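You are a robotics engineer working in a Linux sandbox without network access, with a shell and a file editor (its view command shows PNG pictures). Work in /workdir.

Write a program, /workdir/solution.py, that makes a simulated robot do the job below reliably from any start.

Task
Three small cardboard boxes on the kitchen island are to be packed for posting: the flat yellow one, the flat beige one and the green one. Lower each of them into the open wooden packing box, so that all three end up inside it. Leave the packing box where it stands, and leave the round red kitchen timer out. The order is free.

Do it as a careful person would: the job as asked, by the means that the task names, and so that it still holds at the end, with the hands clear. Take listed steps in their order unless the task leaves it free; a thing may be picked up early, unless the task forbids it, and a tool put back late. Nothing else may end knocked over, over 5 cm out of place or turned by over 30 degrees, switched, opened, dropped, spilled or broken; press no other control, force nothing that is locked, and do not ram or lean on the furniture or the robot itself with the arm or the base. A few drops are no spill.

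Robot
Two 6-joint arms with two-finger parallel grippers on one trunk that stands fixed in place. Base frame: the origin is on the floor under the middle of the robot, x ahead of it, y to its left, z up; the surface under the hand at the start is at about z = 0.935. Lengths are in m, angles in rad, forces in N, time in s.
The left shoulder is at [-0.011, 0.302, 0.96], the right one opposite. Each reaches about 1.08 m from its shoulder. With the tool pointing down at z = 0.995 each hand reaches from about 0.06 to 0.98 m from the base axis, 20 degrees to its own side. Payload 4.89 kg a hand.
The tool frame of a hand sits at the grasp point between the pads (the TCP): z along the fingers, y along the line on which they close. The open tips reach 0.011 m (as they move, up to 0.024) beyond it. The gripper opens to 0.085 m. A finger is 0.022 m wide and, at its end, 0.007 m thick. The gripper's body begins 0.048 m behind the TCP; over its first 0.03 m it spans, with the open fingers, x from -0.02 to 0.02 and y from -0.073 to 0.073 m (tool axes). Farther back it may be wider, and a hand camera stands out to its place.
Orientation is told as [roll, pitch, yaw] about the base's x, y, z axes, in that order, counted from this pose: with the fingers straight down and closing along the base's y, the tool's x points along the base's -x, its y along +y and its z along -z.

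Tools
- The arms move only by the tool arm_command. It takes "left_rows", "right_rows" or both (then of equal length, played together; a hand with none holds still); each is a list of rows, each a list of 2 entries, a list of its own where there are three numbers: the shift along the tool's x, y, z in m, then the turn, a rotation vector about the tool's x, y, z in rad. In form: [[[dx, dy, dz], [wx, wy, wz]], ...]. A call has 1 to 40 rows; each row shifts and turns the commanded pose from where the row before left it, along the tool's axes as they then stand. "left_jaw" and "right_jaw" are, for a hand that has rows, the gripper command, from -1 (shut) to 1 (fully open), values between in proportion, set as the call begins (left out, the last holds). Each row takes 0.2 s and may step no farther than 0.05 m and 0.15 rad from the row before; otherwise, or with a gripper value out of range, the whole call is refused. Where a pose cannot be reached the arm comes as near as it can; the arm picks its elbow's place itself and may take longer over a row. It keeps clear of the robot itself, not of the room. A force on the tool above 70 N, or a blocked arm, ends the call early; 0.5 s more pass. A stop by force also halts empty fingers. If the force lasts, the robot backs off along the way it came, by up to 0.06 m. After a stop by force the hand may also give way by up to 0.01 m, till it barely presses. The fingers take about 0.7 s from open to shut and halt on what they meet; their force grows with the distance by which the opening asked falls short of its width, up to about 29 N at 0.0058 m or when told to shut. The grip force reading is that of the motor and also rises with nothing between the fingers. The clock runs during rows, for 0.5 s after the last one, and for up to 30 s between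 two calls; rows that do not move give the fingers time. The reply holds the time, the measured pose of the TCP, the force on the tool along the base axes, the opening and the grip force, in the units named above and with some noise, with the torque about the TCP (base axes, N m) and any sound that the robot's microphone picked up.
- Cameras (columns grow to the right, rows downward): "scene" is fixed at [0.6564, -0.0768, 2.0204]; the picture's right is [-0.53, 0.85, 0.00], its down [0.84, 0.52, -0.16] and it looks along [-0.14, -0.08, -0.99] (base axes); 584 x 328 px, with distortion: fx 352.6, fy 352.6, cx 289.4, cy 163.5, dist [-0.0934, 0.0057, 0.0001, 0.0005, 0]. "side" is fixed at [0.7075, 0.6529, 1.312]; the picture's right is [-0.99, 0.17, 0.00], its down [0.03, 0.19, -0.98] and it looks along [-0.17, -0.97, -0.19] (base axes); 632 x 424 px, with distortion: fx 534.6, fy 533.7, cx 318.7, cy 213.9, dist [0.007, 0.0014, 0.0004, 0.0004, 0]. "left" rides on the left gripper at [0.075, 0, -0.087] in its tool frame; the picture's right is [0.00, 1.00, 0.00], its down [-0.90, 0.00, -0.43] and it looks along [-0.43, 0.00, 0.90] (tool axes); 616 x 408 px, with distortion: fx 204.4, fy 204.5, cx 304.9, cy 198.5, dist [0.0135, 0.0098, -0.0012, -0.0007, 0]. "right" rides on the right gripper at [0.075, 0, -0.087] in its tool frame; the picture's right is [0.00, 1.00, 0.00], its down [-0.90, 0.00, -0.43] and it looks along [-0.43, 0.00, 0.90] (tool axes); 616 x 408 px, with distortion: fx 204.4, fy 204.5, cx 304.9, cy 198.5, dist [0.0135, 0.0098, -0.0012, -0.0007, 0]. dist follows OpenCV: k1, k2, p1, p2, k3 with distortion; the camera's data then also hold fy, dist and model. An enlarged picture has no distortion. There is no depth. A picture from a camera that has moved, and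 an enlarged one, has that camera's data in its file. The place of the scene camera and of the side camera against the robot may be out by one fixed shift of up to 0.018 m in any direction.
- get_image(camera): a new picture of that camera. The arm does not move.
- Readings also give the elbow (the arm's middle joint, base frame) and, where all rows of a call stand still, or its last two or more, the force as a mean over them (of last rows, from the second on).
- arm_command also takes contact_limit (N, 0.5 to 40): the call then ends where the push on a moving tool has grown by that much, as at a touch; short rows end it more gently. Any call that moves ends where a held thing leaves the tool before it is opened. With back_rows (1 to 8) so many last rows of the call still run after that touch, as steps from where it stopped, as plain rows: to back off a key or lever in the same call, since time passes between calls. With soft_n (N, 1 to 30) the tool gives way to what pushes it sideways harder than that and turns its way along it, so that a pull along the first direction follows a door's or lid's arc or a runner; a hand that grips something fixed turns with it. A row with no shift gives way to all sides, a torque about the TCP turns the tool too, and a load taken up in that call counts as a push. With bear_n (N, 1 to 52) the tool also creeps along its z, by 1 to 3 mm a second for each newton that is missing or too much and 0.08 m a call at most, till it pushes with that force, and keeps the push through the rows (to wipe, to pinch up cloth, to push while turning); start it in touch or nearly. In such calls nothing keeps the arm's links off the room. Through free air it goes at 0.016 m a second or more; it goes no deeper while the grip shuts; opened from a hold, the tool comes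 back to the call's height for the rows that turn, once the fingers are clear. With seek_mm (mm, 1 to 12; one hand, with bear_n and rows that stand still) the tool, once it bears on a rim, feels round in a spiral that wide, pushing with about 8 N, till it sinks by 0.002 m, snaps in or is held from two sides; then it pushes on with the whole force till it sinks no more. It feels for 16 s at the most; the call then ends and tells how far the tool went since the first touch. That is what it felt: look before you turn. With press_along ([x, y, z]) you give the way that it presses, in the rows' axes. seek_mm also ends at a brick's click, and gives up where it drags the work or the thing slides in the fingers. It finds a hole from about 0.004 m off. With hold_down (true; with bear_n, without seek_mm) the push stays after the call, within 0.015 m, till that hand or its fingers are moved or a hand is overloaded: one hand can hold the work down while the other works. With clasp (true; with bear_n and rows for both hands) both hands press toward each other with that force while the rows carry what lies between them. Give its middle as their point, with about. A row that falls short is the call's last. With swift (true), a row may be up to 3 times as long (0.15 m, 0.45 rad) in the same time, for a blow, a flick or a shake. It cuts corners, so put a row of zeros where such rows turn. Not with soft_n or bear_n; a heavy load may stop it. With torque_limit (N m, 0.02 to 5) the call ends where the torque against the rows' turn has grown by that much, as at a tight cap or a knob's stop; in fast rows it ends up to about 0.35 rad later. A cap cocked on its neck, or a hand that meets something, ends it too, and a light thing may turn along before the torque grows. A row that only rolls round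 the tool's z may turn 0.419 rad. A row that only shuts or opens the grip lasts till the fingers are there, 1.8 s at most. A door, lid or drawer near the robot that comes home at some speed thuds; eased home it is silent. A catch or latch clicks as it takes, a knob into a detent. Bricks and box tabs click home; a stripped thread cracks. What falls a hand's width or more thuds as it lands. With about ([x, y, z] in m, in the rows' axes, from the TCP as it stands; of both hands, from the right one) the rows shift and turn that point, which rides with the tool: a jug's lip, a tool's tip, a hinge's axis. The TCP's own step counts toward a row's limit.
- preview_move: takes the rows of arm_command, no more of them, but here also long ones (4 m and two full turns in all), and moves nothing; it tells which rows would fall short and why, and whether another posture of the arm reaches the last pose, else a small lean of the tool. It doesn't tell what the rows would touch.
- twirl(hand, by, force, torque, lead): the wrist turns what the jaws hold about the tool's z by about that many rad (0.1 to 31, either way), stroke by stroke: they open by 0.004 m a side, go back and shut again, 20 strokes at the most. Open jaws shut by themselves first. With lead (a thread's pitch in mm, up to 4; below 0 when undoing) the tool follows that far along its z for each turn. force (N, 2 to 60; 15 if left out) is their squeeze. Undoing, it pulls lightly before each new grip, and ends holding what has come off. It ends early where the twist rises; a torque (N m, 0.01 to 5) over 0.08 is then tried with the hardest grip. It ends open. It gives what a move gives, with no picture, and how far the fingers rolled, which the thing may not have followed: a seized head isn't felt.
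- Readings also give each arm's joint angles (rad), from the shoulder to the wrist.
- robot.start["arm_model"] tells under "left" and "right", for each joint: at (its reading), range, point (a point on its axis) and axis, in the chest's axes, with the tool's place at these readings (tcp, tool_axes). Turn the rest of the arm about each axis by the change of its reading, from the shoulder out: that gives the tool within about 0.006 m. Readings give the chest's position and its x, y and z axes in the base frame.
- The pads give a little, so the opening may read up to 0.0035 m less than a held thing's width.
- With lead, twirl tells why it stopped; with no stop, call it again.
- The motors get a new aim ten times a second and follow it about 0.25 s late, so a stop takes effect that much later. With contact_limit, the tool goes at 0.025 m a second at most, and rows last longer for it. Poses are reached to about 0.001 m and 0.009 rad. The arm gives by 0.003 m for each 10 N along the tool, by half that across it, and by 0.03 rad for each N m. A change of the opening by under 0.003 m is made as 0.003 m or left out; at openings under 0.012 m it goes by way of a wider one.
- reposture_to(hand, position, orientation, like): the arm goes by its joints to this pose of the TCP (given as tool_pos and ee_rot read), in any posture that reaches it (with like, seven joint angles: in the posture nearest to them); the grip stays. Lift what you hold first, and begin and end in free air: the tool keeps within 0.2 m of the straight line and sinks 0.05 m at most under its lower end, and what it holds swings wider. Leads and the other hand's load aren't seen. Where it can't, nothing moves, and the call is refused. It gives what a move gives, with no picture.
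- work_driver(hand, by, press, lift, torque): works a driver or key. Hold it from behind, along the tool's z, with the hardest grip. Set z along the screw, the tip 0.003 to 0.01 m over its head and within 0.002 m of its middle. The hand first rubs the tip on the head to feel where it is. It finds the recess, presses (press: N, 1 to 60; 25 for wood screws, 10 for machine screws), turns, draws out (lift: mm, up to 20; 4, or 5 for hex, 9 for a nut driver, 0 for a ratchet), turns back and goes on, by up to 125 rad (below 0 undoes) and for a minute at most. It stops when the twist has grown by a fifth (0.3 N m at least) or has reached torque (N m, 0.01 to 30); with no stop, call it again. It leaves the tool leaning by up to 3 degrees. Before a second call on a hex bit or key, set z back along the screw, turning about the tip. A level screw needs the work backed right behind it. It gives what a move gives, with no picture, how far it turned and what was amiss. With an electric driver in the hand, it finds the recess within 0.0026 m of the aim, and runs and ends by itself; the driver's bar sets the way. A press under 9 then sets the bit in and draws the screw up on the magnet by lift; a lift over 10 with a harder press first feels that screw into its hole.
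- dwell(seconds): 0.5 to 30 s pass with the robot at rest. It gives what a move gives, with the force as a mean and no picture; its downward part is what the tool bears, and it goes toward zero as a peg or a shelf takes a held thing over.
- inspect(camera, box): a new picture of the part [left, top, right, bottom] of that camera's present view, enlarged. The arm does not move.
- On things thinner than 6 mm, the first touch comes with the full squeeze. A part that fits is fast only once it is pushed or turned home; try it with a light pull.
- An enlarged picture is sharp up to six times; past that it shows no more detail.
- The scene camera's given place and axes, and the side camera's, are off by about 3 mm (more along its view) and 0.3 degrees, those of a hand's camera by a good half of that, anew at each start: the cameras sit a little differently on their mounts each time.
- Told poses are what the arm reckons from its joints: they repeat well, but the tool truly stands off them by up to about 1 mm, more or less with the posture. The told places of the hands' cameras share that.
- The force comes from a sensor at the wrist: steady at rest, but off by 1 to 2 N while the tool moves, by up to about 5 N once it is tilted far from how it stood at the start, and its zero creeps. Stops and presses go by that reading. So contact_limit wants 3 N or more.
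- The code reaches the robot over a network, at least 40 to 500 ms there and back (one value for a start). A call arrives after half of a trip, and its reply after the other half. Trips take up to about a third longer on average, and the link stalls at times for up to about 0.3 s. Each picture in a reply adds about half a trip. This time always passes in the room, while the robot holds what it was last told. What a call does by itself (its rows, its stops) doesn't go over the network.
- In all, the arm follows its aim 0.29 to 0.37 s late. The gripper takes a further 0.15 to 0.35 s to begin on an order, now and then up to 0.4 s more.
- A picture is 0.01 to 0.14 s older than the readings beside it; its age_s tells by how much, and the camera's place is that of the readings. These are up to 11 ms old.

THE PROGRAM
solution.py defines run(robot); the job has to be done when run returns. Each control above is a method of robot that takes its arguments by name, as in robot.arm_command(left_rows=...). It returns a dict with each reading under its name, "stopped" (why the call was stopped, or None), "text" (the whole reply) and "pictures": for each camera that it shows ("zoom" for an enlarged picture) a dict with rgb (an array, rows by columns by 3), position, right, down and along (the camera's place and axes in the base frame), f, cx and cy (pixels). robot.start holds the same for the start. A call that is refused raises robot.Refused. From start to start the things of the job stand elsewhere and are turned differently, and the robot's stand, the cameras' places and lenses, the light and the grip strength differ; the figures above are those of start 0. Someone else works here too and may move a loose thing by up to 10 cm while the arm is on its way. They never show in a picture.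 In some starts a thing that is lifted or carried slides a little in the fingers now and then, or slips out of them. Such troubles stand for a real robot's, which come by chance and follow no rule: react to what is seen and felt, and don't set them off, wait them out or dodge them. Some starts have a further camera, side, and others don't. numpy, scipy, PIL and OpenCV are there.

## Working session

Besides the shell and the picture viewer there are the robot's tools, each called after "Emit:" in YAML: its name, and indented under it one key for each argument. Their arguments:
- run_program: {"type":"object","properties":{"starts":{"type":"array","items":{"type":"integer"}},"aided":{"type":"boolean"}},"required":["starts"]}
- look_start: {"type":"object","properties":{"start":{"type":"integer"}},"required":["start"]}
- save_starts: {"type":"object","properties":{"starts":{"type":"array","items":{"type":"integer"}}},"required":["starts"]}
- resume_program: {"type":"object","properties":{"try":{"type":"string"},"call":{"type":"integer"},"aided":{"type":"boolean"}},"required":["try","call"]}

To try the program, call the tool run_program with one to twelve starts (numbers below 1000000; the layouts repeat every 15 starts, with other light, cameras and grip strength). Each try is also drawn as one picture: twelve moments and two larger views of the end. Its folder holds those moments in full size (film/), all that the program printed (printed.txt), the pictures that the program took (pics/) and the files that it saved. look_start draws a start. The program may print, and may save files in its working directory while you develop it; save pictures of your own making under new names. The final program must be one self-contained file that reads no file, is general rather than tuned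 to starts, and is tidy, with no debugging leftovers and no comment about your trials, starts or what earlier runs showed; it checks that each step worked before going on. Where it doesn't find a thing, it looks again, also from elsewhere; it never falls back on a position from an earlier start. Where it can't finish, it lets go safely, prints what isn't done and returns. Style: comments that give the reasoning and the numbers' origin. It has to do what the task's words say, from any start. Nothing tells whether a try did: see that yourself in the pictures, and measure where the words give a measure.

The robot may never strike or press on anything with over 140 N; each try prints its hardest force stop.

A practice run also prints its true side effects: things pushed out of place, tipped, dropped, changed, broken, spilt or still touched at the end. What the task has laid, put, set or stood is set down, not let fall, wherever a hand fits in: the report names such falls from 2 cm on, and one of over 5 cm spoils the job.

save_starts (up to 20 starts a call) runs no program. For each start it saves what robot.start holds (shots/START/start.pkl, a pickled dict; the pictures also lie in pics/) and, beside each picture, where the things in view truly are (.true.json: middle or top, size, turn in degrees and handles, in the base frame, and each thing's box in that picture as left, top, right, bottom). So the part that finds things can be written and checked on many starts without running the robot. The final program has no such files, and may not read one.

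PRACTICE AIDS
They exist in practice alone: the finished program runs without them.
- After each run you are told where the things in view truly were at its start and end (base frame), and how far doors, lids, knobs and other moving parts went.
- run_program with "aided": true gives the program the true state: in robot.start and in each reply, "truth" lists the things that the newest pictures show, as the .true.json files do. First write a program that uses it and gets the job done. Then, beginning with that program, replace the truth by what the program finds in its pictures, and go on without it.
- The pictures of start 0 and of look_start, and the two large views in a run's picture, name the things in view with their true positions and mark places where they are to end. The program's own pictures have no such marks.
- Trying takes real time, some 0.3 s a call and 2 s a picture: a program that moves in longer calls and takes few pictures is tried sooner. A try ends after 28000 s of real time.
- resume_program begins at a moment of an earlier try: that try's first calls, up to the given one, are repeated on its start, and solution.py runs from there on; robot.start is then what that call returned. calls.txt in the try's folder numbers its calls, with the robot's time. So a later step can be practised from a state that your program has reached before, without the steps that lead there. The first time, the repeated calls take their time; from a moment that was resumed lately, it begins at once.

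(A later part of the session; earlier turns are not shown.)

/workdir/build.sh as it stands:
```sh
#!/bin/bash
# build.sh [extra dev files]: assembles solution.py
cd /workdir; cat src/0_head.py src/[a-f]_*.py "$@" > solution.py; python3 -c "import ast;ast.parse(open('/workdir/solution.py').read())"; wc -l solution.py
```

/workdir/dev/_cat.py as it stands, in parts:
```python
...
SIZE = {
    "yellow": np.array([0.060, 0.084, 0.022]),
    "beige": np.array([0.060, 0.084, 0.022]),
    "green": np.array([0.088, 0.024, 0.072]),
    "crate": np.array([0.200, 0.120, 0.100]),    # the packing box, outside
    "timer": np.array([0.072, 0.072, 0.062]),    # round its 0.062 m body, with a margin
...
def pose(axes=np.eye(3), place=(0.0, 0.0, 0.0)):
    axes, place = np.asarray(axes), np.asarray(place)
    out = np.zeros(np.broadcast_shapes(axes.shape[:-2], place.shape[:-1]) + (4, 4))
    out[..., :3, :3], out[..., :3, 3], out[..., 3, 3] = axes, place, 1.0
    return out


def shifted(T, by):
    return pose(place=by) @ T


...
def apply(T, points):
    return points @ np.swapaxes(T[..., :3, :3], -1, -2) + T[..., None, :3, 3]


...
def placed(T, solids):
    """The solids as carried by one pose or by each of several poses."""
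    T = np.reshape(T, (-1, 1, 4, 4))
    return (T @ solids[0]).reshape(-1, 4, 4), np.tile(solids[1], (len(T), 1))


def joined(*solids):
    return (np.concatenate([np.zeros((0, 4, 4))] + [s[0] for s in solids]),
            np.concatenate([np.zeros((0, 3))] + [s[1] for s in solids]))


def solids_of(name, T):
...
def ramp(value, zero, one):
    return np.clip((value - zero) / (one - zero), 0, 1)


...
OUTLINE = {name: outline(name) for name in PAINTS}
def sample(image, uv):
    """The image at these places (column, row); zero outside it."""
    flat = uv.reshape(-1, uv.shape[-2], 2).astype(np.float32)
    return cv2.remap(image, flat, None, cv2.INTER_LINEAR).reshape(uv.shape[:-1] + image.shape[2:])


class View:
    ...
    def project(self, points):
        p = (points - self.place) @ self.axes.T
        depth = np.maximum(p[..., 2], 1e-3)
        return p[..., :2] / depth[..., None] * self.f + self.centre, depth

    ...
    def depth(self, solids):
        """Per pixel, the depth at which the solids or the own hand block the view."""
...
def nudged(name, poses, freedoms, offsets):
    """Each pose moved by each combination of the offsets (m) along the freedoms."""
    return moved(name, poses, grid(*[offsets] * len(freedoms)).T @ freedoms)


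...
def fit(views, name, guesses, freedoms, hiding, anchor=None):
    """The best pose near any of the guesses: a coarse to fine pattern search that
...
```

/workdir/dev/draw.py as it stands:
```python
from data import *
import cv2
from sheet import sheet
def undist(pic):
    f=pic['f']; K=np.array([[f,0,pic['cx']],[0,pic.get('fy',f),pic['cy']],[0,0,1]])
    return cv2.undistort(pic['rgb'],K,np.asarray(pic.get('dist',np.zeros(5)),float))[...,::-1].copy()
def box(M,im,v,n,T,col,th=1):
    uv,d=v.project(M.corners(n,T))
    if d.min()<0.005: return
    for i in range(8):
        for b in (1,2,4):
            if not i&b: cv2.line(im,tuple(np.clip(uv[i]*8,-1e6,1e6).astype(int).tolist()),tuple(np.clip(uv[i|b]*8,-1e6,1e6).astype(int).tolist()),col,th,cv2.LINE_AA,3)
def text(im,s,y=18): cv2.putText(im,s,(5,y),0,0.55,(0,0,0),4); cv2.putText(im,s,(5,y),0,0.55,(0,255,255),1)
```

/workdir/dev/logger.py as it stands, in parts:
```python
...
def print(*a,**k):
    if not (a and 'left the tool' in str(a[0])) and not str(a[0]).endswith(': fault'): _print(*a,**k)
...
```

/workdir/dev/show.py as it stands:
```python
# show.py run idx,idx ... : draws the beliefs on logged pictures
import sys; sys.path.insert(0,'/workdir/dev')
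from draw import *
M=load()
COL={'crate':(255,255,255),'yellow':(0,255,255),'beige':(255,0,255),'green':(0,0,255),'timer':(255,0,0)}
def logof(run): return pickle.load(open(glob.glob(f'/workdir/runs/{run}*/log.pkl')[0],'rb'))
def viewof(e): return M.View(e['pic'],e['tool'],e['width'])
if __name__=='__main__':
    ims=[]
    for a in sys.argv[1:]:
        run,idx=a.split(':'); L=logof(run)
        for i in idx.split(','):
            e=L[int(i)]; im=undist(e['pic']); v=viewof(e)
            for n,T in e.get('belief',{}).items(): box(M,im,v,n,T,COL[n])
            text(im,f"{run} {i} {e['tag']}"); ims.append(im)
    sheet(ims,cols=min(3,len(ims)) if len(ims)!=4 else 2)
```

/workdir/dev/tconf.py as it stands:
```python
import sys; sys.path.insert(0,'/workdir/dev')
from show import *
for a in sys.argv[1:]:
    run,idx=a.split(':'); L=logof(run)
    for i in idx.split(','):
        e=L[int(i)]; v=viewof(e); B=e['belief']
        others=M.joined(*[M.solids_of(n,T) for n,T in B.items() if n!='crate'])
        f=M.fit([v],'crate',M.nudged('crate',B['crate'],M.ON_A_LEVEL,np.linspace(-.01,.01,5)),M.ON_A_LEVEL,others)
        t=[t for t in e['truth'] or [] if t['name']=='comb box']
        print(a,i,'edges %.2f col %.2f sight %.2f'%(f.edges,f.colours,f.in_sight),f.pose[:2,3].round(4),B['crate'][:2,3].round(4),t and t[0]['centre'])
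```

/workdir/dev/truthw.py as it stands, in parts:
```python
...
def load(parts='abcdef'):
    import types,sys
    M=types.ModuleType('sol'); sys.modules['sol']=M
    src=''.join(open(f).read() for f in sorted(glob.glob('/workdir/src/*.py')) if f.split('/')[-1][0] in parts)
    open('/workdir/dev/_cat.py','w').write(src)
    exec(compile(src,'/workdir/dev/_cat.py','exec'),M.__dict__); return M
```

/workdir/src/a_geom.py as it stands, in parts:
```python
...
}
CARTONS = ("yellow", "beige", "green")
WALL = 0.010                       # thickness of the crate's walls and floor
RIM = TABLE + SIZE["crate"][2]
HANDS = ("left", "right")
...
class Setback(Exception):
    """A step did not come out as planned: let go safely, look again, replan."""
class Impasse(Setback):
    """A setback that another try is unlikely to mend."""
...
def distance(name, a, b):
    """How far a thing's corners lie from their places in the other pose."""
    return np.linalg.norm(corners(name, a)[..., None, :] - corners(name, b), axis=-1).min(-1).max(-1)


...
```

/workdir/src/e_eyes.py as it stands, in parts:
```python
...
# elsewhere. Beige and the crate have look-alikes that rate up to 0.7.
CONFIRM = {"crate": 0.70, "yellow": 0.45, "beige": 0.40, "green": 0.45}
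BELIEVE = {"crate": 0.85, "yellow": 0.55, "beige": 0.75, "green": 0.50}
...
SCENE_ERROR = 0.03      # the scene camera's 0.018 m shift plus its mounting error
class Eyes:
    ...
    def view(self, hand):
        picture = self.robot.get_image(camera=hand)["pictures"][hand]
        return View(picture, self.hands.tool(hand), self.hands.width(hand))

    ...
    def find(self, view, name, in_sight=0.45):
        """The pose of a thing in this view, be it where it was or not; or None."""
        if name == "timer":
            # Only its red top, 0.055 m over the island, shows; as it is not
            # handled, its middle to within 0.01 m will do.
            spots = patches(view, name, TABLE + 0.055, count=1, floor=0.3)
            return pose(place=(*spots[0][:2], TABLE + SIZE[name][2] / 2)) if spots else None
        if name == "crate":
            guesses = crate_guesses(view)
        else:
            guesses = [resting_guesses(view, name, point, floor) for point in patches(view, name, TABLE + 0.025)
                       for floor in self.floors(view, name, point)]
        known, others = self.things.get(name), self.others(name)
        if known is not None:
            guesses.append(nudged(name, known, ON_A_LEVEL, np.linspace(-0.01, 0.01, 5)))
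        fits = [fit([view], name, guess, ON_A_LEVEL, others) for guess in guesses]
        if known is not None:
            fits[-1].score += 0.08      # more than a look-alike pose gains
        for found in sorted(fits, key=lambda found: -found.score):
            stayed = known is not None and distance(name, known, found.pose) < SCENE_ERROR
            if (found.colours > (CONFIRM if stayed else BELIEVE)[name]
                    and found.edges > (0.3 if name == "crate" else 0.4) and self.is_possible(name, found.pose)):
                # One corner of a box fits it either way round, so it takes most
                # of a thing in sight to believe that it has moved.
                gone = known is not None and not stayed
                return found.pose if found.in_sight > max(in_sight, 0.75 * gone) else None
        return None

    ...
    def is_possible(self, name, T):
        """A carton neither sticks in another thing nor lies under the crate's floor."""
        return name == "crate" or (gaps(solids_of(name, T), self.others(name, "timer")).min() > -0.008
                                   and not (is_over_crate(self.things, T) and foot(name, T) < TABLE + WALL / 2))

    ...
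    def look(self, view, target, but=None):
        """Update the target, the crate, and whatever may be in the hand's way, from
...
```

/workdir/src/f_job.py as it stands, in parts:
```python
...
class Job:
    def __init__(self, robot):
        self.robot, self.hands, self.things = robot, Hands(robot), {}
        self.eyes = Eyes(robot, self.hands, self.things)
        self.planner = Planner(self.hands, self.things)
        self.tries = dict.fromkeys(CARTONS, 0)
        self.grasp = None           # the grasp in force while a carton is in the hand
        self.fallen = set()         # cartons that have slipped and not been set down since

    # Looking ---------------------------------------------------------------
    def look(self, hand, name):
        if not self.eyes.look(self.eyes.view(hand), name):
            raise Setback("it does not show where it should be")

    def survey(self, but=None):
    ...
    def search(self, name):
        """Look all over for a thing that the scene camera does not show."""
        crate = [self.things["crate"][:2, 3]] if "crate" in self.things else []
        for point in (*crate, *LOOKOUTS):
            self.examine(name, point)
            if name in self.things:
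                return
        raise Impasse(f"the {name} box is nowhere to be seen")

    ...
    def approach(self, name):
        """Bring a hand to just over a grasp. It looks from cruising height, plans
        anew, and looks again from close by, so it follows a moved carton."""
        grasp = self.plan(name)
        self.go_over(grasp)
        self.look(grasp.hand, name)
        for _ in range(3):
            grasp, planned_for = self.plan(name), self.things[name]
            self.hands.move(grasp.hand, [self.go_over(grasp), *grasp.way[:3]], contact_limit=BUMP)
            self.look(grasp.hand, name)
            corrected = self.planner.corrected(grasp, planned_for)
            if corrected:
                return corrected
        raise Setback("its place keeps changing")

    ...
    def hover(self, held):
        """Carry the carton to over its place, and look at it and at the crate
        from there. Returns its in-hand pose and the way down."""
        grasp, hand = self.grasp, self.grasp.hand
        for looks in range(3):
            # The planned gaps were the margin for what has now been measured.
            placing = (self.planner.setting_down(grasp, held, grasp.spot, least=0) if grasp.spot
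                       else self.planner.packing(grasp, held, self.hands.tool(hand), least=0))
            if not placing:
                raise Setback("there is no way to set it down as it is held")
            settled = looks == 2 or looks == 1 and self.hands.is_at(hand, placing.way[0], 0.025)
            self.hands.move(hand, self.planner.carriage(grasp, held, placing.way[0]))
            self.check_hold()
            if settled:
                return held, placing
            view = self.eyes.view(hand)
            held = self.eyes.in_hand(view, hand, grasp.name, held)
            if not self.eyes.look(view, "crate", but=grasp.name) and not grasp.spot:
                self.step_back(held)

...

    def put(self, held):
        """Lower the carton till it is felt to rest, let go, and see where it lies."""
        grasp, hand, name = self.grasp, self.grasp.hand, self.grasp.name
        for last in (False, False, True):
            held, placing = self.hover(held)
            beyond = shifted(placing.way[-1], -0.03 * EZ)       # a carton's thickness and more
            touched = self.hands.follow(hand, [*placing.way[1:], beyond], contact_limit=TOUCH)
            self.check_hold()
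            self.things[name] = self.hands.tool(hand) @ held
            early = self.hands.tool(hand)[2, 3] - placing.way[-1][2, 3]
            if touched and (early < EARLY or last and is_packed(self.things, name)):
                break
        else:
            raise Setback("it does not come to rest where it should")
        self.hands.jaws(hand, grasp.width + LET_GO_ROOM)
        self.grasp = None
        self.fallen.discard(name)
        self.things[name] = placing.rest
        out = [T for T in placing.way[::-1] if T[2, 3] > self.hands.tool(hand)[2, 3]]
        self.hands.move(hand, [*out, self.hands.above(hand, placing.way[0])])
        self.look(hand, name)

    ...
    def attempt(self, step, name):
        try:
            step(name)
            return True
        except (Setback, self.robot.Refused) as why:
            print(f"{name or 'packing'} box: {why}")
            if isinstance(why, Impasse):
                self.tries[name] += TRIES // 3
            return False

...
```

Emit:
run_program:
  starts: [243,247,248,249,250,251,252,253,254]
  aided: true

```text
start 243: the program ran to its end; ended at 361 s after 138 calls; force stops 0; side effects: none; picture: runs/016_start243/film.png
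truly, at the start (base frame, m): seed box middle [0.659, -0.128, 0.946], turned 72.0 degrees; comb box middle [0.609, 0.064, 0.985], turned 88.0 degrees; seed box middle [0.983, -0.4, 0.946], turned 178.0 degrees; stock cube box middle [0.552, 0.264, 0.971], turned -66.0 degrees; dial middle [0.83, 0.152, 0.983], turned to 0.0 degrees (shut 0.0, open 355.0); kitchen timer middle [0.83, 0.152, 0.952], turned -90.0 degrees
truly, at the end (base frame, m): seed box middle [0.605, 0.068, 0.956], turned 88.0 degrees; comb box middle [0.609, 0.064, 0.985], turned 88.0 degrees; seed box middle [0.607, 0.071, 0.978], turned -92.0 degrees; stock cube box middle [0.607, 0.012, 0.981], turned -2.0 degrees
truly, parts that move: dial turns from 0 (shut) to 355 (open) degrees: 0 at the start, 0 to 0 on the way, 0 at the end; island upper left drawer slides from 0 (shut) to 440 (open) mm: 0 at the start, 0 to 0 on the way, 0 at the end
    in hand 3 yellow [-4.  0.  6.] 8
yellow box: the packing box is not where it was
    ERR 7 look crate crate 8 mm tilt 0
    found 8 yellow (-0.188 -0.054) z 0.946 up 2 tilt 0
    in hand 12 yellow [-4.  0.  7.] 8
yellow box: the packing box is not where it was
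    found 17 yellow (-0.189 -0.056) z 0.946 up 2 tilt 0
    in hand 21 yellow [-5.  0.  8.] 9
yellow box: the packing box is not where it was
    found 26 yellow (-0.190 -0.055) z 0.946 up 2 tilt 0
    in hand 30 yellow [-4.  0.  6.] 7
    plan beige staging
    in hand 35 beige [-5.  0.  5.] 7
    in hand 40 beige [-2.  0.  6.] 7
All three boxes are inside the packing box.
t 361.1 pics 49 cpu 75

start 247: the program ran to its end; ended at 137 s after 52 calls; force stops 0; side effects: none; picture: runs/016_start247/film.png
truly, at the start (base frame, m): seed box middle [0.626, -0.144, 0.946], turned -140.0 degrees; comb box middle [0.818, -0.154, 0.985], turned -15.0 degrees; seed box middle [0.992, -0.274, 0.946], turned -147.0 degrees; stock cube box middle [0.713, 0.341, 0.971], turned -63.0 degrees
truly, at the end (base frame, m): seed box middle [0.814, -0.152, 0.956], turned 166.0 degrees; comb box middle [0.818, -0.154, 0.985], turned -15.0 degrees; seed box middle [0.811, -0.151, 0.978], turned -15.0 degrees; stock cube box middle [0.763, -0.138, 0.981], turned -106.0 degrees
truly, parts that move: dial turns from 0 (shut) to 355 (open) degrees: 0 at the start, 0 to 0 on the way, 0 at the end; island upper left drawer slides from 0 (shut) to 440 (open) mm: 0 at the start, 0 to 0 on the way, 0 at the end
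All three boxes are inside the packing box.
t 137.2 pics 17 cpu 25

start 248: the program ran to its end; ended at 123 s after 50 calls; force stops 0; side effects: none; picture: runs/016_start248/film.png
truly, at the start (base frame, m): seed box middle [0.399, -0.387, 0.946], turned 22.0 degrees; comb box middle [0.66, 0.087, 0.985], turned -29.0 degrees; seed box middle [0.809, -0.286, 0.946], turned 113.0 degrees; stock cube box middle [0.48, 0.036, 0.971], turned -83.0 degrees; dial middle [0.689, 0.25, 0.983], turned to 0.0 degrees (shut 0.0, open 355.0); kitchen timer middle [0.689, 0.25, 0.952], turned -90.0 degrees
truly, at the end (base frame, m): seed box middle [0.661, 0.089, 0.956], turned -29.0 degrees; comb box middle [0.66, 0.087, 0.985], turned -29.0 degrees; seed box middle [0.66, 0.088, 0.978], turned 151.0 degrees; stock cube box middle [0.615, 0.113, 0.981], turned -119.0 degrees; pastry board middle [0.625, -0.735, 0.949], turned -90.0 degrees
truly, parts that move: dial turns from 0 (shut) to 355 (open) degrees: 0 at the start, 0 to 0 on the way, 0 at the end; island upper right drawer slides from 0 (shut) to 440 (open) mm: 0 at the start, 0 to 0 on the way, 0 at the end; island upper left drawer slides from 0 (shut) to 440 (open) mm: 0 at the start, 0 to 0 on the way, 0 at the end
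All three boxes are inside the packing box.
t 122.8 pics 17 cpu 23

start 249: the program ran to its end; ended at 130 s after 52 calls; force stops 0; side effects: none; picture: runs/016_start249/film.png
truly, at the start (base frame, m): seed box middle [0.63, -0.379, 0.946], turned 70.0 degrees; comb box middle [0.663, -0.106, 0.985], turned 122.0 degrees; seed box middle [0.929, -0.148, 0.946], turned 76.0 degrees; stock cube box middle [0.503, -0.038, 0.971], turned 56.0 degrees
truly, at the end (base frame, m): seed box middle [0.662, -0.105, 0.956], turned 122.0 degrees; comb box middle [0.663, -0.106, 0.985], turned 122.0 degrees; seed box middle [0.66, -0.107, 0.978], turned 122.0 degrees; stock cube box middle [0.633, -0.063, 0.981], turned 32.0 degrees
truly, parts that move: island upper right drawer slides from 0 (shut) to 440 (open) mm: 0 at the start, 0 to 0 on the way, 0 at the end; dial turns from 0 (shut) to 355 (open) degrees: 0 at the start, 0 to 0 on the way, 0 at the end; island upper left drawer slides from 0 (shut) to 440 (open) mm: 0 at the start, 0 to 0 on the way, 0 at the end
    ERR 0 survey yellow 32 mm tilt 0
    ERR 0 survey beige 27 mm tilt 0
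    ERR 2 look yellow crate 25 mm tilt 0
    ERR 2 look yellow beige 29 mm tilt 0
    ERR 2 look yellow green 24 mm tilt 0
All three boxes are inside the packing box.
t 129.2 pics 18 cpu 26

start 250: the program ran to its end; ended at 136 s after 51 calls; force stops 0; side effects: none; picture: runs/016_start250/film.png
truly, at the start (base frame, m): seed box middle [0.553, -0.189, 0.946], turned 164.0 degrees; comb box middle [0.62, 0.045, 0.985], turned 34.0 degrees; seed box middle [0.821, -0.371, 0.946], turned 157.0 degrees; stock cube box middle [0.654, 0.413, 0.971], turned 138.0 degrees; dial middle [0.762, 0.2, 0.983], turned to 0.0 degrees (shut 0.0, open 355.0); kitchen timer middle [0.762, 0.2, 0.952], turned -90.0 degrees
truly, at the end (base frame, m): seed box middle [0.622, 0.045, 0.956], turned -146.0 degrees; comb box middle [0.62, 0.045, 0.985], turned 33.0 degrees; seed box middle [0.622, 0.043, 0.978], turned -147.0 degrees; stock cube box middle [0.662, 0.074, 0.981], turned 123.0 degrees
truly, parts that move: dial turns from 0 (shut) to 355 (open) degrees: 0 at the start, 0 to 0 on the way, 0 at the end; island upper left drawer slides from 0 (shut) to 440 (open) mm: 0 at the start, 0 to 0 on the way, 0 at the end; island upper right drawer slides from 0 (shut) to 440 (open) mm: 0 at the start, 0 to 0 on the way, 0 at the end
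All three boxes are inside the packing box.
t 136.0 pics 17 cpu 23

start 251: the program ran to its end; ended at 1126 s after 396 calls; force stops 0; side effects: none; picture: runs/016_start251/film.png
truly, at the start (base frame, m): seed box middle [0.474, 0.153, 0.946], turned 148.0 degrees; comb box middle [0.866, 0.077, 0.985], turned -8.0 degrees; seed box middle [0.975, -0.063, 0.946], turned 149.0 degrees; stock cube box middle [0.559, 0.395, 0.971], turned 64.0 degrees
truly, at the end (base frame, m): seed box middle [0.868, 0.076, 0.956], turned 172.0 degrees; comb box middle [0.866, 0.077, 0.985], turned -8.0 degrees; seed box middle [0.988, -0.067, 0.946], turned 147.0 degrees; stock cube box middle [0.811, 0.084, 0.981], turned 82.0 degrees
truly, parts that move: island upper left drawer slides from 0 (shut) to 440 (open) mm: 0 at the start, 0 to 0 on the way, 0 at the end; dial turns from 0 (shut) to 355 (open) degrees: 0 at the start, 0 to 0 on the way, 0 at the end
    in hand 8 beige [2. 0. 5.] 10
beige box: the packing box is not where it was
    found 13 beige (-0.127 0.126) z 0.946 up 2 tilt 0
beige box: the packing box is not where it was
    found 22 beige (-0.128 0.126) z 0.946 up 2 tilt 0
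    in hand 26 beige [1. 0. 2.] 9
beige box: the packing box is not where it was
    found 31 beige (-0.130 0.126) z 0.946 up 2 tilt 0
beige box: the packing box is not where it was
    found 40 beige (-0.131 0.127) z 0.946 up 2 tilt 0
beige box: the packing box is not where it was
    found 49 beige (-0.133 0.124) z 0.946 up 2 tilt 0
beige box: the packing box is not where it was
    found 58 beige (-0.132 0.126) z 0.946 up 2 tilt 0
beige box: the packing box is not where it was
    found 67 beige (-0.134 0.126) z 0.946 up 2 tilt 0
beige box: the packing box is not where it was
    found 76 beige (-0.135 0.125) z 0.946 up 2 tilt 0
beige box: the packing box is not where it was
    found 85 beige (-0.136 0.126) z 0.946 up 2 tilt 0
beige box: the packing box is not where it was
    found 94 beige (-0.136 0.127) z 0.946 up 2 tilt 0
beige box: the packing box is not where it was
    found 103 beige (-0.137 0.126) z 0.946 up 2 tilt 0
beige box: the packing box is not where it was
    found 112 beige (-0.139 0.126) z 0.946 up 2 tilt 0
beige box: the packing box is not where it was
    found 121 beige (-0.138 0.126) z 0.946 up 2 tilt 0
beige box: the packing box is not where it was
    found 130 beige (-0.139 0.128) z 0.946 up 2 tilt 0
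    in hand 135 beige [4. 0. 4.] 9
beige box: the packing box is not where it was
    found 139 beige (-0.139 0.128) z 0.946 up 2 tilt 0
Not done: the beige box is not seen inside the packing box.
t 1125.7 pics 147 cpu 227

start 252: the program ran to its end; ended at 142 s after 51 calls; force stops 0; side effects: none; picture: runs/016_start252/film.png
truly, at the start (base frame, m): seed box middle [0.555, -0.174, 0.946], turned -124.0 degrees; comb box middle [0.635, 0.094, 0.985], turned -63.0 degrees; seed box middle [0.791, -0.257, 0.946], turned -86.0 degrees; stock cube box middle [0.425, 0.157, 0.971], turned 87.0 degrees
truly, at the end (base frame, m): seed box middle [0.632, 0.095, 0.956], turned -62.0 degrees; comb box middle [0.635, 0.094, 0.985], turned -63.0 degrees; seed box middle [0.632, 0.095, 0.978], turned -63.0 degrees; stock cube box middle [0.612, 0.138, 0.981], turned 27.0 degrees
truly, parts that move: dial turns from 0 (shut) to 355 (open) degrees: 0 at the start, 0 to 0 on the way, 0 at the end; island upper left drawer slides from 0 (shut) to 440 (open) mm: 0 at the start, 0 to 0 on the way, 0 at the end
    in hand 8 beige [-2.  0.  5.] 5
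All three boxes are inside the packing box.
t 140.9 pics 17 cpu 24

start 253: the program ran to its end; ended at 128 s after 51 calls; force stops 0; side effects: none; picture: runs/016_start253/film.png
truly, at the start (base frame, m): seed box middle [0.535, -0.133, 0.946], turned -12.0 degrees; comb box middle [0.773, -0.022, 0.985], turned 94.0 degrees; seed box middle [0.65, -0.274, 0.946], turned -160.0 degrees; stock cube box middle [0.561, 0.347, 0.971], turned -114.0 degrees
truly, at the end (base frame, m): seed box middle [0.77, -0.019, 0.956], turned -86.0 degrees; comb box middle [0.773, -0.022, 0.985], turned 94.0 degrees; seed box middle [0.77, -0.017, 0.978], turned -85.0 degrees; stock cube box middle [0.768, 0.034, 0.981], turned -176.0 degrees
truly, parts that move: dial turns from 0 (shut) to 355 (open) degrees: 0 at the start, 0 to 0 on the way, 0 at the end; island upper left drawer slides from 0 (shut) to 440 (open) mm: 0 at the start, 0 to 0 on the way, 0 at the end; island upper right drawer slides from 0 (shut) to 440 (open) mm: 0 at the start, 0 to 0 on the way, 0 at the end
All three boxes are inside the packing box.
t 127.5 pics 17 cpu 23

start 254: the program ran to its end; ended at 136 s after 51 calls; force stops 0; side effects: none; picture: runs/016_start254/film.png
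truly, at the start (base frame, m): seed box middle [0.634, -0.031, 0.946], turned 151.0 degrees; comb box middle [0.508, 0.175, 0.985], turned -166.0 degrees; seed box middle [0.654, -0.149, 0.946], turned 135.0 degrees; stock cube box middle [0.743, 0.133, 0.971], turned -30.0 degrees
truly, at the end (base frame, m): seed box middle [0.51, 0.175, 0.956], turned -166.0 degrees; comb box middle [0.508, 0.175, 0.985], turned -166.0 degrees; seed box middle [0.513, 0.175, 0.978], turned -166.0 degrees; stock cube box middle [0.559, 0.188, 0.981], turned -76.0 degrees
truly, parts that move: dial turns from 0 (shut) to 355 (open) degrees: 0 at the start, 0 to 0 on the way, 0 at the end; island upper left drawer slides from 0 (shut) to 440 (open) mm: 0 at the start, 0 to 0 on the way, 0 at the end
    in hand 4 yellow [1. 0. 6.] 6
All three boxes are inside the packing box.
t 136.0 pics 17 cpu 26
```

```bash
cd /workdir && python3 dev/show.py 016_start251:4,9,10,12 016_start243:4,5 && python3 dev/tconf.py 016_start251:4,9,10,11,12,13,18,19 016_start243:4,5,13,14
```

```text
016_start251:4,9,10,11,12,13,18,19 4 edges 0.44 col 0.97 sight 0.76 [0.866 0.073] [0.866 0.073] [0.866, 0.077, 0.985]
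016_start251:4,9,10,11,12,13,18,19 9 edges 0.43 col 0.63 sight 0.74 [0.867 0.077] [0.868 0.079] [0.866, 0.077, 0.985]
016_start251:4,9,10,11,12,13,18,19 10 edges 0.38 col 0.40 sight 0.57 [0.8665 0.0785] [0.868 0.079] [0.866, 0.077, 0.985]
016_start251:4,9,10,11,12,13,18,19 11 edges 0.53 col 0.96 sight 0.72 [0.8645 0.074 ] [0.8665 0.078 ] [0.866, 0.077, 0.985]
016_start251:4,9,10,11,12,13,18,19 12 edges 0.51 col 0.94 sight 0.90 [0.8675 0.0755] [0.8665 0.078 ] [0.866, 0.077, 0.985]
016_start251:4,9,10,11,12,13,18,19 13 edges 0.54 col 0.97 sight 0.81 [0.8665 0.078 ] [0.8665 0.078 ] [0.866, 0.077, 0.985]
016_start251:4,9,10,11,12,13,18,19 18 edges 0.42 col 0.58 sight 0.69 [0.8675 0.077 ] [0.8685 0.0785] [0.866, 0.077, 0.985]
016_start251:4,9,10,11,12,13,18,19 19 edges 0.28 col 0.32 sight 0.61 [0.8655 0.0895] [0.8685 0.0785] [0.866, 0.077, 0.985]
016_start243:4,5,13,14 4 edges 0.44 col 0.63 sight 0.77 [0.609 0.068] [0.608 0.059] [0.609, 0.064, 0.985]
016_start243:4,5,13,14 5 edges 0.42 col 0.66 sight 0.56 [0.6085 0.068 ] [0.608 0.059] [0.609, 0.064, 0.985]
016_start243:4,5,13,14 13 edges 0.42 col 0.66 sight 0.77 [0.609 0.068] [0.6075 0.0585] [0.609, 0.064, 0.985]
016_start243:4,5,13,14 14 edges 0.40 col 0.68 sight 0.57 [0.609 0.068] [0.6075 0.0585] [0.609, 0.064, 0.985]
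```

View /workdir/dev/m.png

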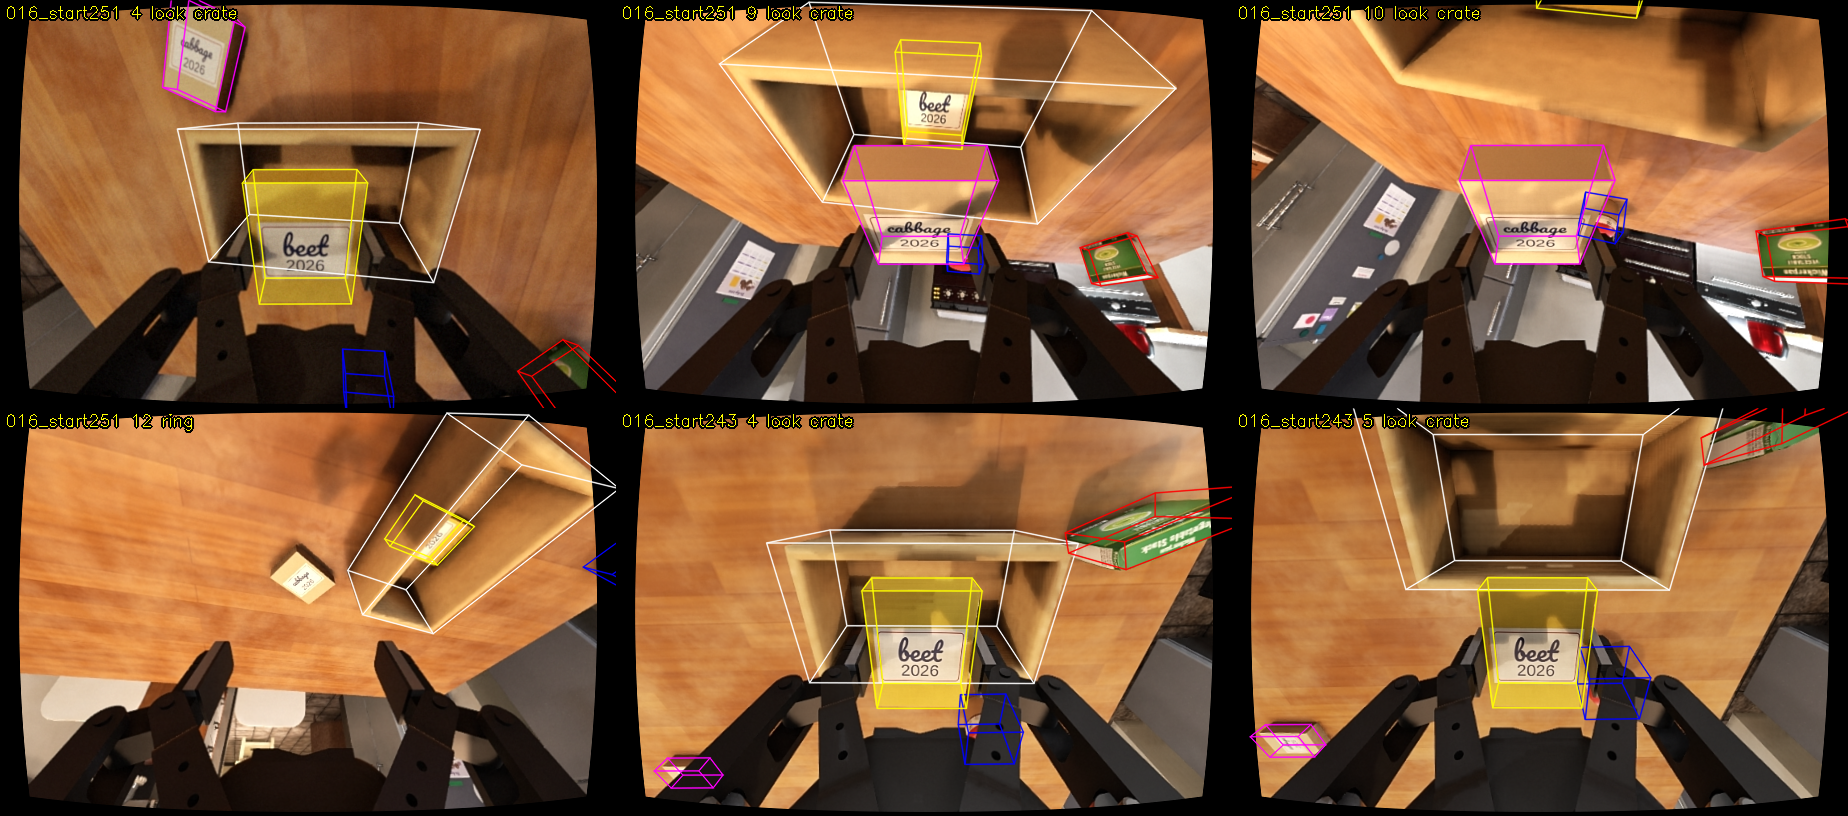

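```bash
cd /workdir && cat > dev/trim.py <<'E'
import sys; sys.path.insert(0,'/workdir/dev')
from show import *
rng=np.random.default_rng(0); rim=[]; wood=[]
for f in sorted(glob.glob('/workdir/runs/01[2-6]*/log.pkl')):
    L=pickle.load(open(f,'rb')); k=0
    for i,e in enumerate(L):
        if e.get('tag')!='look crate' or not e.get('carried') or not e.get('truth'): continue
        t=[t for t in e['truth'] if t['name']=='comb box']
        if not t: continue
        k+=1
        if k>4: break
        v=viewof(e); B=e['belief']; T=M.pose(B['crate'][:3,:3],t[0]['centre'])
        others=M.joined(*[M.solids_of(n,X) for n,X in B.items() if n!='crate'])
        a=M.fit([v],'crate',M.nudged('crate',T,M.ON_A_LEVEL,(0,)),M.ON_A_LEVEL,others,anchor=T)
        sc=v.depth(others); sp=M.OUTLINE['crate'][4]
        uv,d=v.project(M.apply(a.pose,sp)[None]); ok=(M.sample(sc,uv)>d)[0]
        rim.append(M.sample(v.tint,uv)[0][ok])
        sc=v.depth(M.joined(others,M.placed(a.pose,(M.pose()[None],M.SIZE['crate'][None]/2+0.005))))
        P=np.c_[T[:2,3]+rng.uniform(-.2,.2,(150,2)),[M.TABLE]*150]; P=P[(P[:,0]>.36)&(P[:,0]<1.03)]
        uv,d=v.project(P[None]); ok=(M.sample(sc,uv)>d)[0]; wood.append(M.sample(v.tint,uv)[0][ok])
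rim=np.concatenate(rim); wood=np.concatenate(wood); pickle.dump((rim,wood),open('/tmp/rim.pkl','wb'))
im=np.full((600,1200,3),255,np.uint8)
for c in (0,1):
    for val in np.arange(-.6,.61,.2): cv2.line(im,(600*c,int(300-val*500)),(600*c+600,int(300-val*500)),(200,200,200))
    for val in np.arange(-1.5,.9,.5): cv2.line(im,(600*c+int(400+val*240),0),(600*c+int(400+val*240),600),(200,200,200))
    for A,col in ((wood,(0,0,255)),(rim,(255,0,0))):
        for p in A[rng.permutation(len(A))[:4000]]: cv2.circle(im,(600*c+int(np.clip(400+p[2]*240,0,599)),int(300-p[c]*500)),1,col,-1)
cv2.imwrite('/workdir/dev/m.png',im); print(len(rim),len(wood))
E
time python3 dev/trim.py
```

```text
4401 4447
real	0m16.754s
user	0m15.704s
sys	0m1.164s
```

View /workdir/dev/m.png

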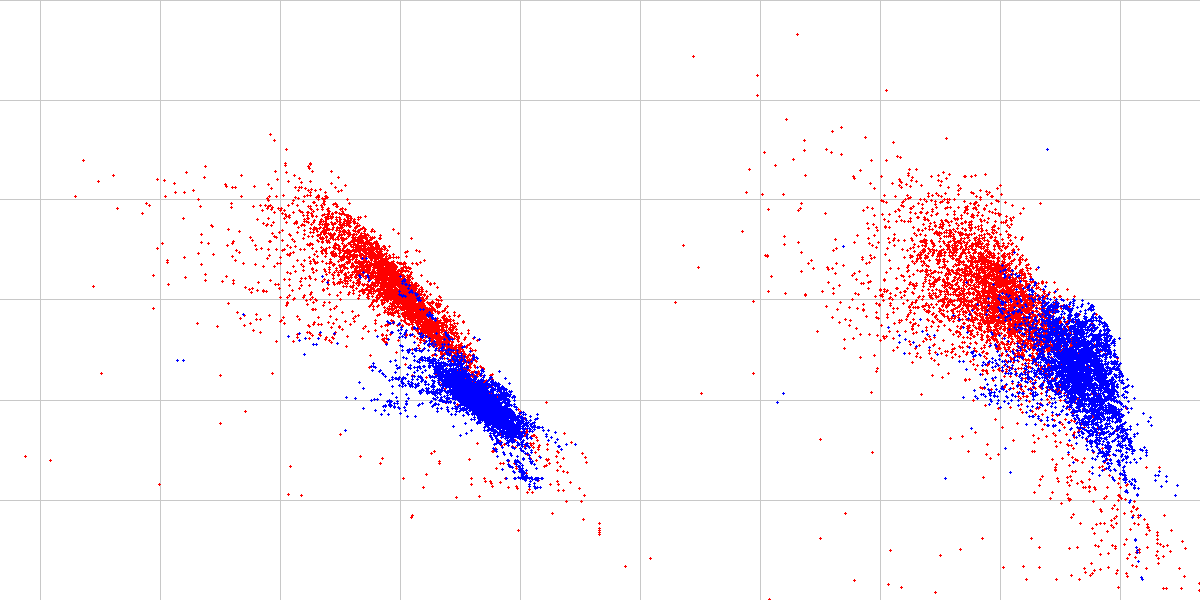

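```bash
cd /workdir && cat > dev/tconf3.py <<'E'
import sys; sys.path.insert(0,'/workdir/dev')
from show import *
rng=np.random.default_rng(0); R={}
def variants(e):
    v=viewof(e); B=e['belief']; yield 'now',v
    def setc(v,lo,hi):
        r,g,light=np.moveaxis(v.tint,-1,0); ramp=M.ramp
        pale = ramp(r, -0.04, -0.16) * ramp(r, -0.50, -0.40) * ramp(g, 0.20, 0.08) * ramp(g, -0.48, -0.36)
        v.colour['crate']=(pale*ramp(light,lo,hi)).astype(np.float32)
    setc(v,-0.45,-0.15); yield 'shade',v
    free=v.depth(M.joined(*[M.placed(T,(M.pose()[None],M.SIZE[n][None]/2)) for n,T in B.items()]))>8
    pic=e['pic']; im=undist(pic)[...,::-1].astype(np.float32); red,green,blue=np.moveaxis(np.log(cv2.GaussianBlur(im,(0,0),.6)+8),-1,0)
    tint=np.dstack([red - green, green - blue, (red + green + blue) / 3])
    wood = (tint[..., 0] > 0.2) & (np.abs(tint[..., 1] - 0.6) < 0.35) & (tint[..., 2] > 3.8)
    v.tint=(tint-np.median(tint[wood&free],0)).astype(np.float32); v._blurred={}
    setc(v,-0.15,0.15); yield 'mask',v
    setc(v,-0.45,-0.15); yield 'both',v
for f in sorted(glob.glob('/workdir/runs/01[2-6]*/log.pkl')):
    L=pickle.load(open(f,'rb')); k=0
    for i,e in enumerate(L):
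        if e.get('tag')!='look crate' or not e.get('carried') or not e.get('truth'): continue
        t=[t for t in e['truth'] if t['name']=='comb box']
        if not t: continue
        B=e['belief']; T=M.pose(B['crate'][:3,:3],t[0]['centre'])
        if np.linalg.norm((e['tool']-T)[:2,3])>0.07: continue
        k+=1
        if k>4: break
        others=M.joined(*[M.solids_of(n,X) for n,X in B.items() if n!='crate'])
        ang=rng.uniform(0,7); d=rng.uniform(.04,.1); W=M.shifted(T,d*np.array([np.cos(ang),np.sin(ang),0]))
        for key,v in variants(e):
            g=lambda T: M.fit([v],'crate',M.nudged('crate',T,M.ON_A_LEVEL,np.linspace(-.01,.01,5)),M.ON_A_LEVEL,others)
            a=g(B['crate']); b=g(W)
            R.setdefault(key,[]).append((a.edges,a.colours,a.edges+a.colours/2,a.in_sight,np.linalg.norm((a.pose-T)[:3,3]),b.edges,b.colours,b.edges+b.colours/2))
np.set_printoptions(precision=3,suppress=True,linewidth=150)
for k,A in R.items(): print(k,len(A)); print(np.percentile(A,(0,2,5,50,90,95,100),axis=0))
E
time python3 dev/tconf3.py
```

```text
now 110
[[0.316 0.575 0.708 0.45  0.    0.108 0.06  0.138]
 [0.334 0.627 0.742 0.675 0.001 0.152 0.084 0.23 ]
 [0.375 0.658 0.754 0.685 0.001 0.161 0.107 0.252]
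 [0.453 0.935 0.915 0.775 0.002 0.247 0.405 0.445]
 [0.521 0.97  1.001 0.875 0.004 0.333 0.573 0.606]
 [0.537 0.974 1.02  0.881 0.004 0.353 0.626 0.632]
 [0.544 0.976 1.032 0.931 0.006 0.415 0.768 0.744]]
shade 110
[[0.316 0.596 0.718 0.458 0.    0.111 0.063 0.143]
 [0.33  0.662 0.756 0.675 0.001 0.135 0.075 0.225]
 [0.373 0.735 0.788 0.685 0.001 0.162 0.108 0.264]
 [0.453 0.946 0.924 0.775 0.002 0.252 0.445 0.482]
 [0.526 0.971 1.002 0.875 0.004 0.329 0.593 0.613]
 [0.537 0.975 1.022 0.881 0.004 0.352 0.646 0.641]
 [0.549 0.976 1.034 0.938 0.007 0.415 0.758 0.744]]
mask 110
[[0.315 0.536 0.688 0.458 0.    0.115 0.052 0.141]
 [0.33  0.637 0.744 0.675 0.001 0.152 0.078 0.224]
 [0.372 0.665 0.751 0.685 0.001 0.162 0.113 0.255]
 [0.453 0.944 0.918 0.775 0.002 0.25  0.423 0.457]
 [0.521 0.97  1.002 0.875 0.004 0.331 0.585 0.609]
 [0.537 0.974 1.02  0.881 0.004 0.349 0.626 0.639]
 [0.549 0.976 1.032 0.931 0.007 0.415 0.748 0.744]]
both 110
[[0.321 0.583 0.712 0.458 0.    0.106 0.082 0.147]
 [0.33  0.701 0.768 0.675 0.001 0.147 0.091 0.233]
 [0.373 0.745 0.776 0.685 0.001 0.162 0.12  0.263]
 [0.453 0.958 0.926 0.775 0.002 0.252 0.442 0.481]
 [0.526 0.972 1.003 0.875 0.004 0.324 0.617 0.619]
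 [0.537 0.975 1.022 0.881 0.004 0.344 0.648 0.651]
 [0.549 0.976 1.035 0.938 0.007 0.415 0.756 0.744]]
real	1m24.532s
user	1m24.088s
sys	0m0.845s
```

```bash
cd /workdir && python3 - <<'E'
p='src/f_job.py'; s=open(p).read()
a=s.index('            if not self.eyes.look(view, "crate", but=grasp.name) and not grasp.spot:'); b=s.index('    def put(self, held):')
s=s[:a]+'''            if not grasp.spot:
                self.look(view, "crate", but=grasp.name)

'''+s[b:]
s=s.replace('''    def look(self, hand, name):
        if not self.eyes.look(self.eyes.view(hand), name):
            raise Setback("it does not show where it should be")
''','''    def look(self, view, name, but=None):
        """Measure a thing in a hand camera's view. One that was missed at the same
        place before has since been found there from other sides: it merely shows
        badly from here, and the guarded move that follows will tell."""
        if not self.eyes.look(view, name, but):
            before, self.missed[name] = self.missed.get(name), self.things[name]
            if before is None or distance(name, before, self.things[name]) > SCENE_ERROR / 2:
                raise Setback(f"the {LONG_NAME[name]} does not show where it should be")
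''')
s=s.replace('''        self.fallen = set()         # cartons that have slipped and not been set down since
''','''        self.fallen = set()         # cartons that have slipped and not been set down since
        self.missed = {}            # the pose at which a look last failed to show a thing
''')
s=s.replace('self.look(grasp.hand, name)','self.look(self.eyes.view(grasp.hand), name)').replace('self.look(hand, name)','self.look(self.eyes.view(hand), name)')
s=s.replace('''raise Impasse(f"the {name} box is nowhere to be seen")''','''raise Impasse(f"the {LONG_NAME[name]} is nowhere to be seen")''')
s=s.replace('''print(f"{name or 'packing'} box: {why}")''','''print(f"Setback{f' with the {name} box' if name else ''}: {why}")''')
open(p,'w').write(s)
p='src/a_geom.py'; s=open(p).read()
s=s.replace('''CARTONS = ("yellow", "beige", "green")
''','''CARTONS = ("yellow", "beige", "green")
LONG_NAME = {"crate": "packing box", **{name: name + " box" for name in CARTONS}}
''')
open(p,'w').write(s)
p='src/e_eyes.py'; s=open(p).read()
s=s.replace('CONFIRM = {"crate": 0.70,','CONFIRM = {"crate": 0.50,')
s=s.replace('''            if (found.colours > (CONFIRM if stayed else BELIEVE)[name]
                    and found.edges > (0.3 if name == "crate" else 0.4) and self.is_possible(name, found.pose)):
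''','''            # The crate's edges are faint and its rim may be shaded, but not both at
            # once: together they rate above 0.7 where it is, and under 0.64 beside it.
            sharp = max(0.3, 0.67 - 0.5 * found.colours) if name == "crate" else 0.4
            if (found.colours > (CONFIRM if stayed else BELIEVE)[name] and found.edges > sharp
                    and self.is_possible(name, found.pose)):
''')
open(p,'w').write(s)
E
grep -n "self.look(" src/f_job.py; ./build.sh dev/logger.py; python3 dev/show.py 016_start249:0,1,2,3
```

```text
90:        self.look(self.eyes.view(grasp.hand), name)
94:            self.look(self.eyes.view(grasp.hand), name)
149:                self.look(view, "crate", but=grasp.name)
171:        self.look(self.eyes.view(hand), name)
1558 solution.py
```

View /workdir/dev/m.png

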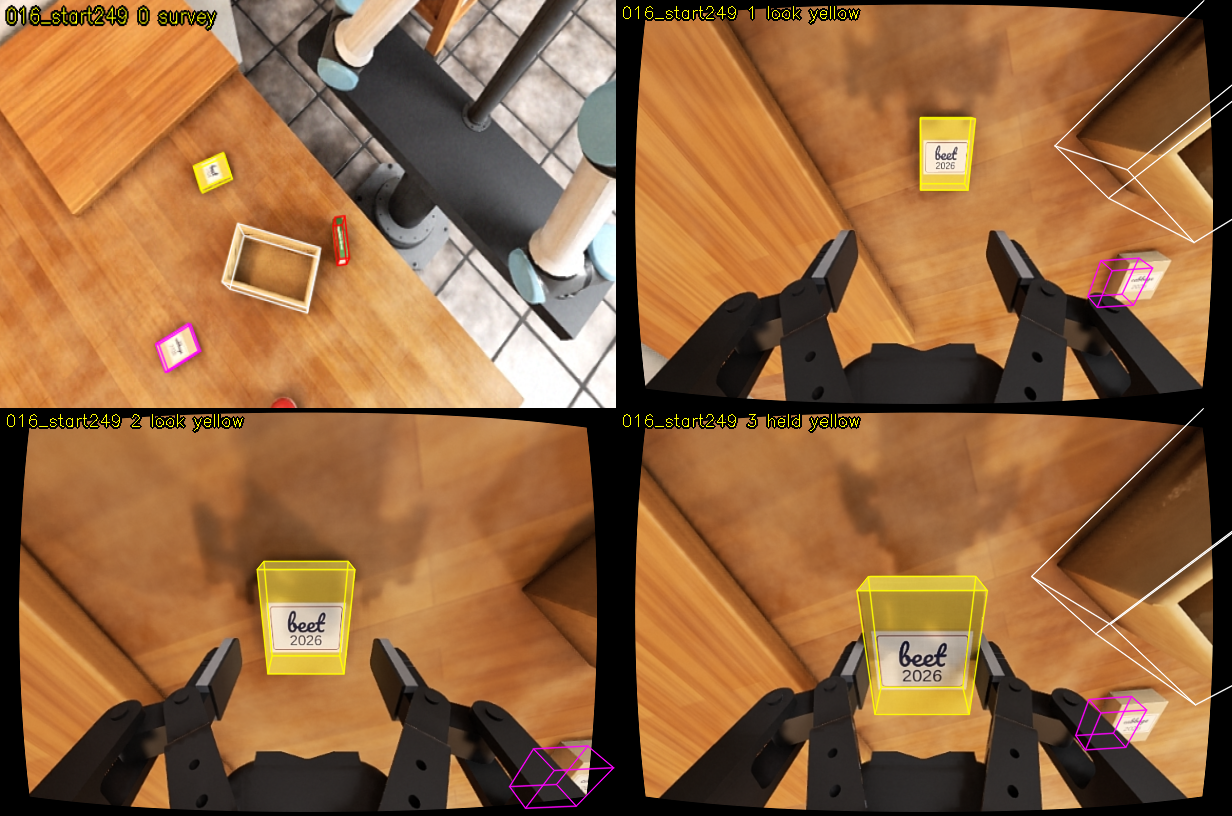

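```bash
cd /workdir && cat > dev/tserr.py <<'E'
import sys; sys.path.insert(0,'/workdir/dev')
from show import *
TRUE={'crate':'comb box','green':'stock cube box','yellow':'seed box','beige':'seed box'}
out=[]
for f in sorted(glob.glob('/workdir/runs/01[2-6]*/log.pkl')):
    e=pickle.load(open(f,'rb'))[0]
    if not e.get('truth'): continue
    E=[]
    for n,T in e['belief'].items():
        ts=[t for t in e['truth'] if t['name']==TRUE.get(n)]
        if ts: E.append(min(((T[:3,3]-t['centre']) for t in ts),key=np.linalg.norm)[:2])
    E=np.array(E); out.append((np.linalg.norm(E,axis=1).max(),np.linalg.norm(E-E.mean(0),axis=1).max()))
print(len(out)); print((np.sort(out,axis=0)[-12:]*1000).round().T)
E
python3 dev/tserr.py
```

```text
51
[[20. 21. 22. 23. 23. 23. 23. 23. 24. 24. 32. 45.]
 [ 5.  5.  5.  5.  5.  5.  5.  5.  6.  6.  6. 17.]]
```

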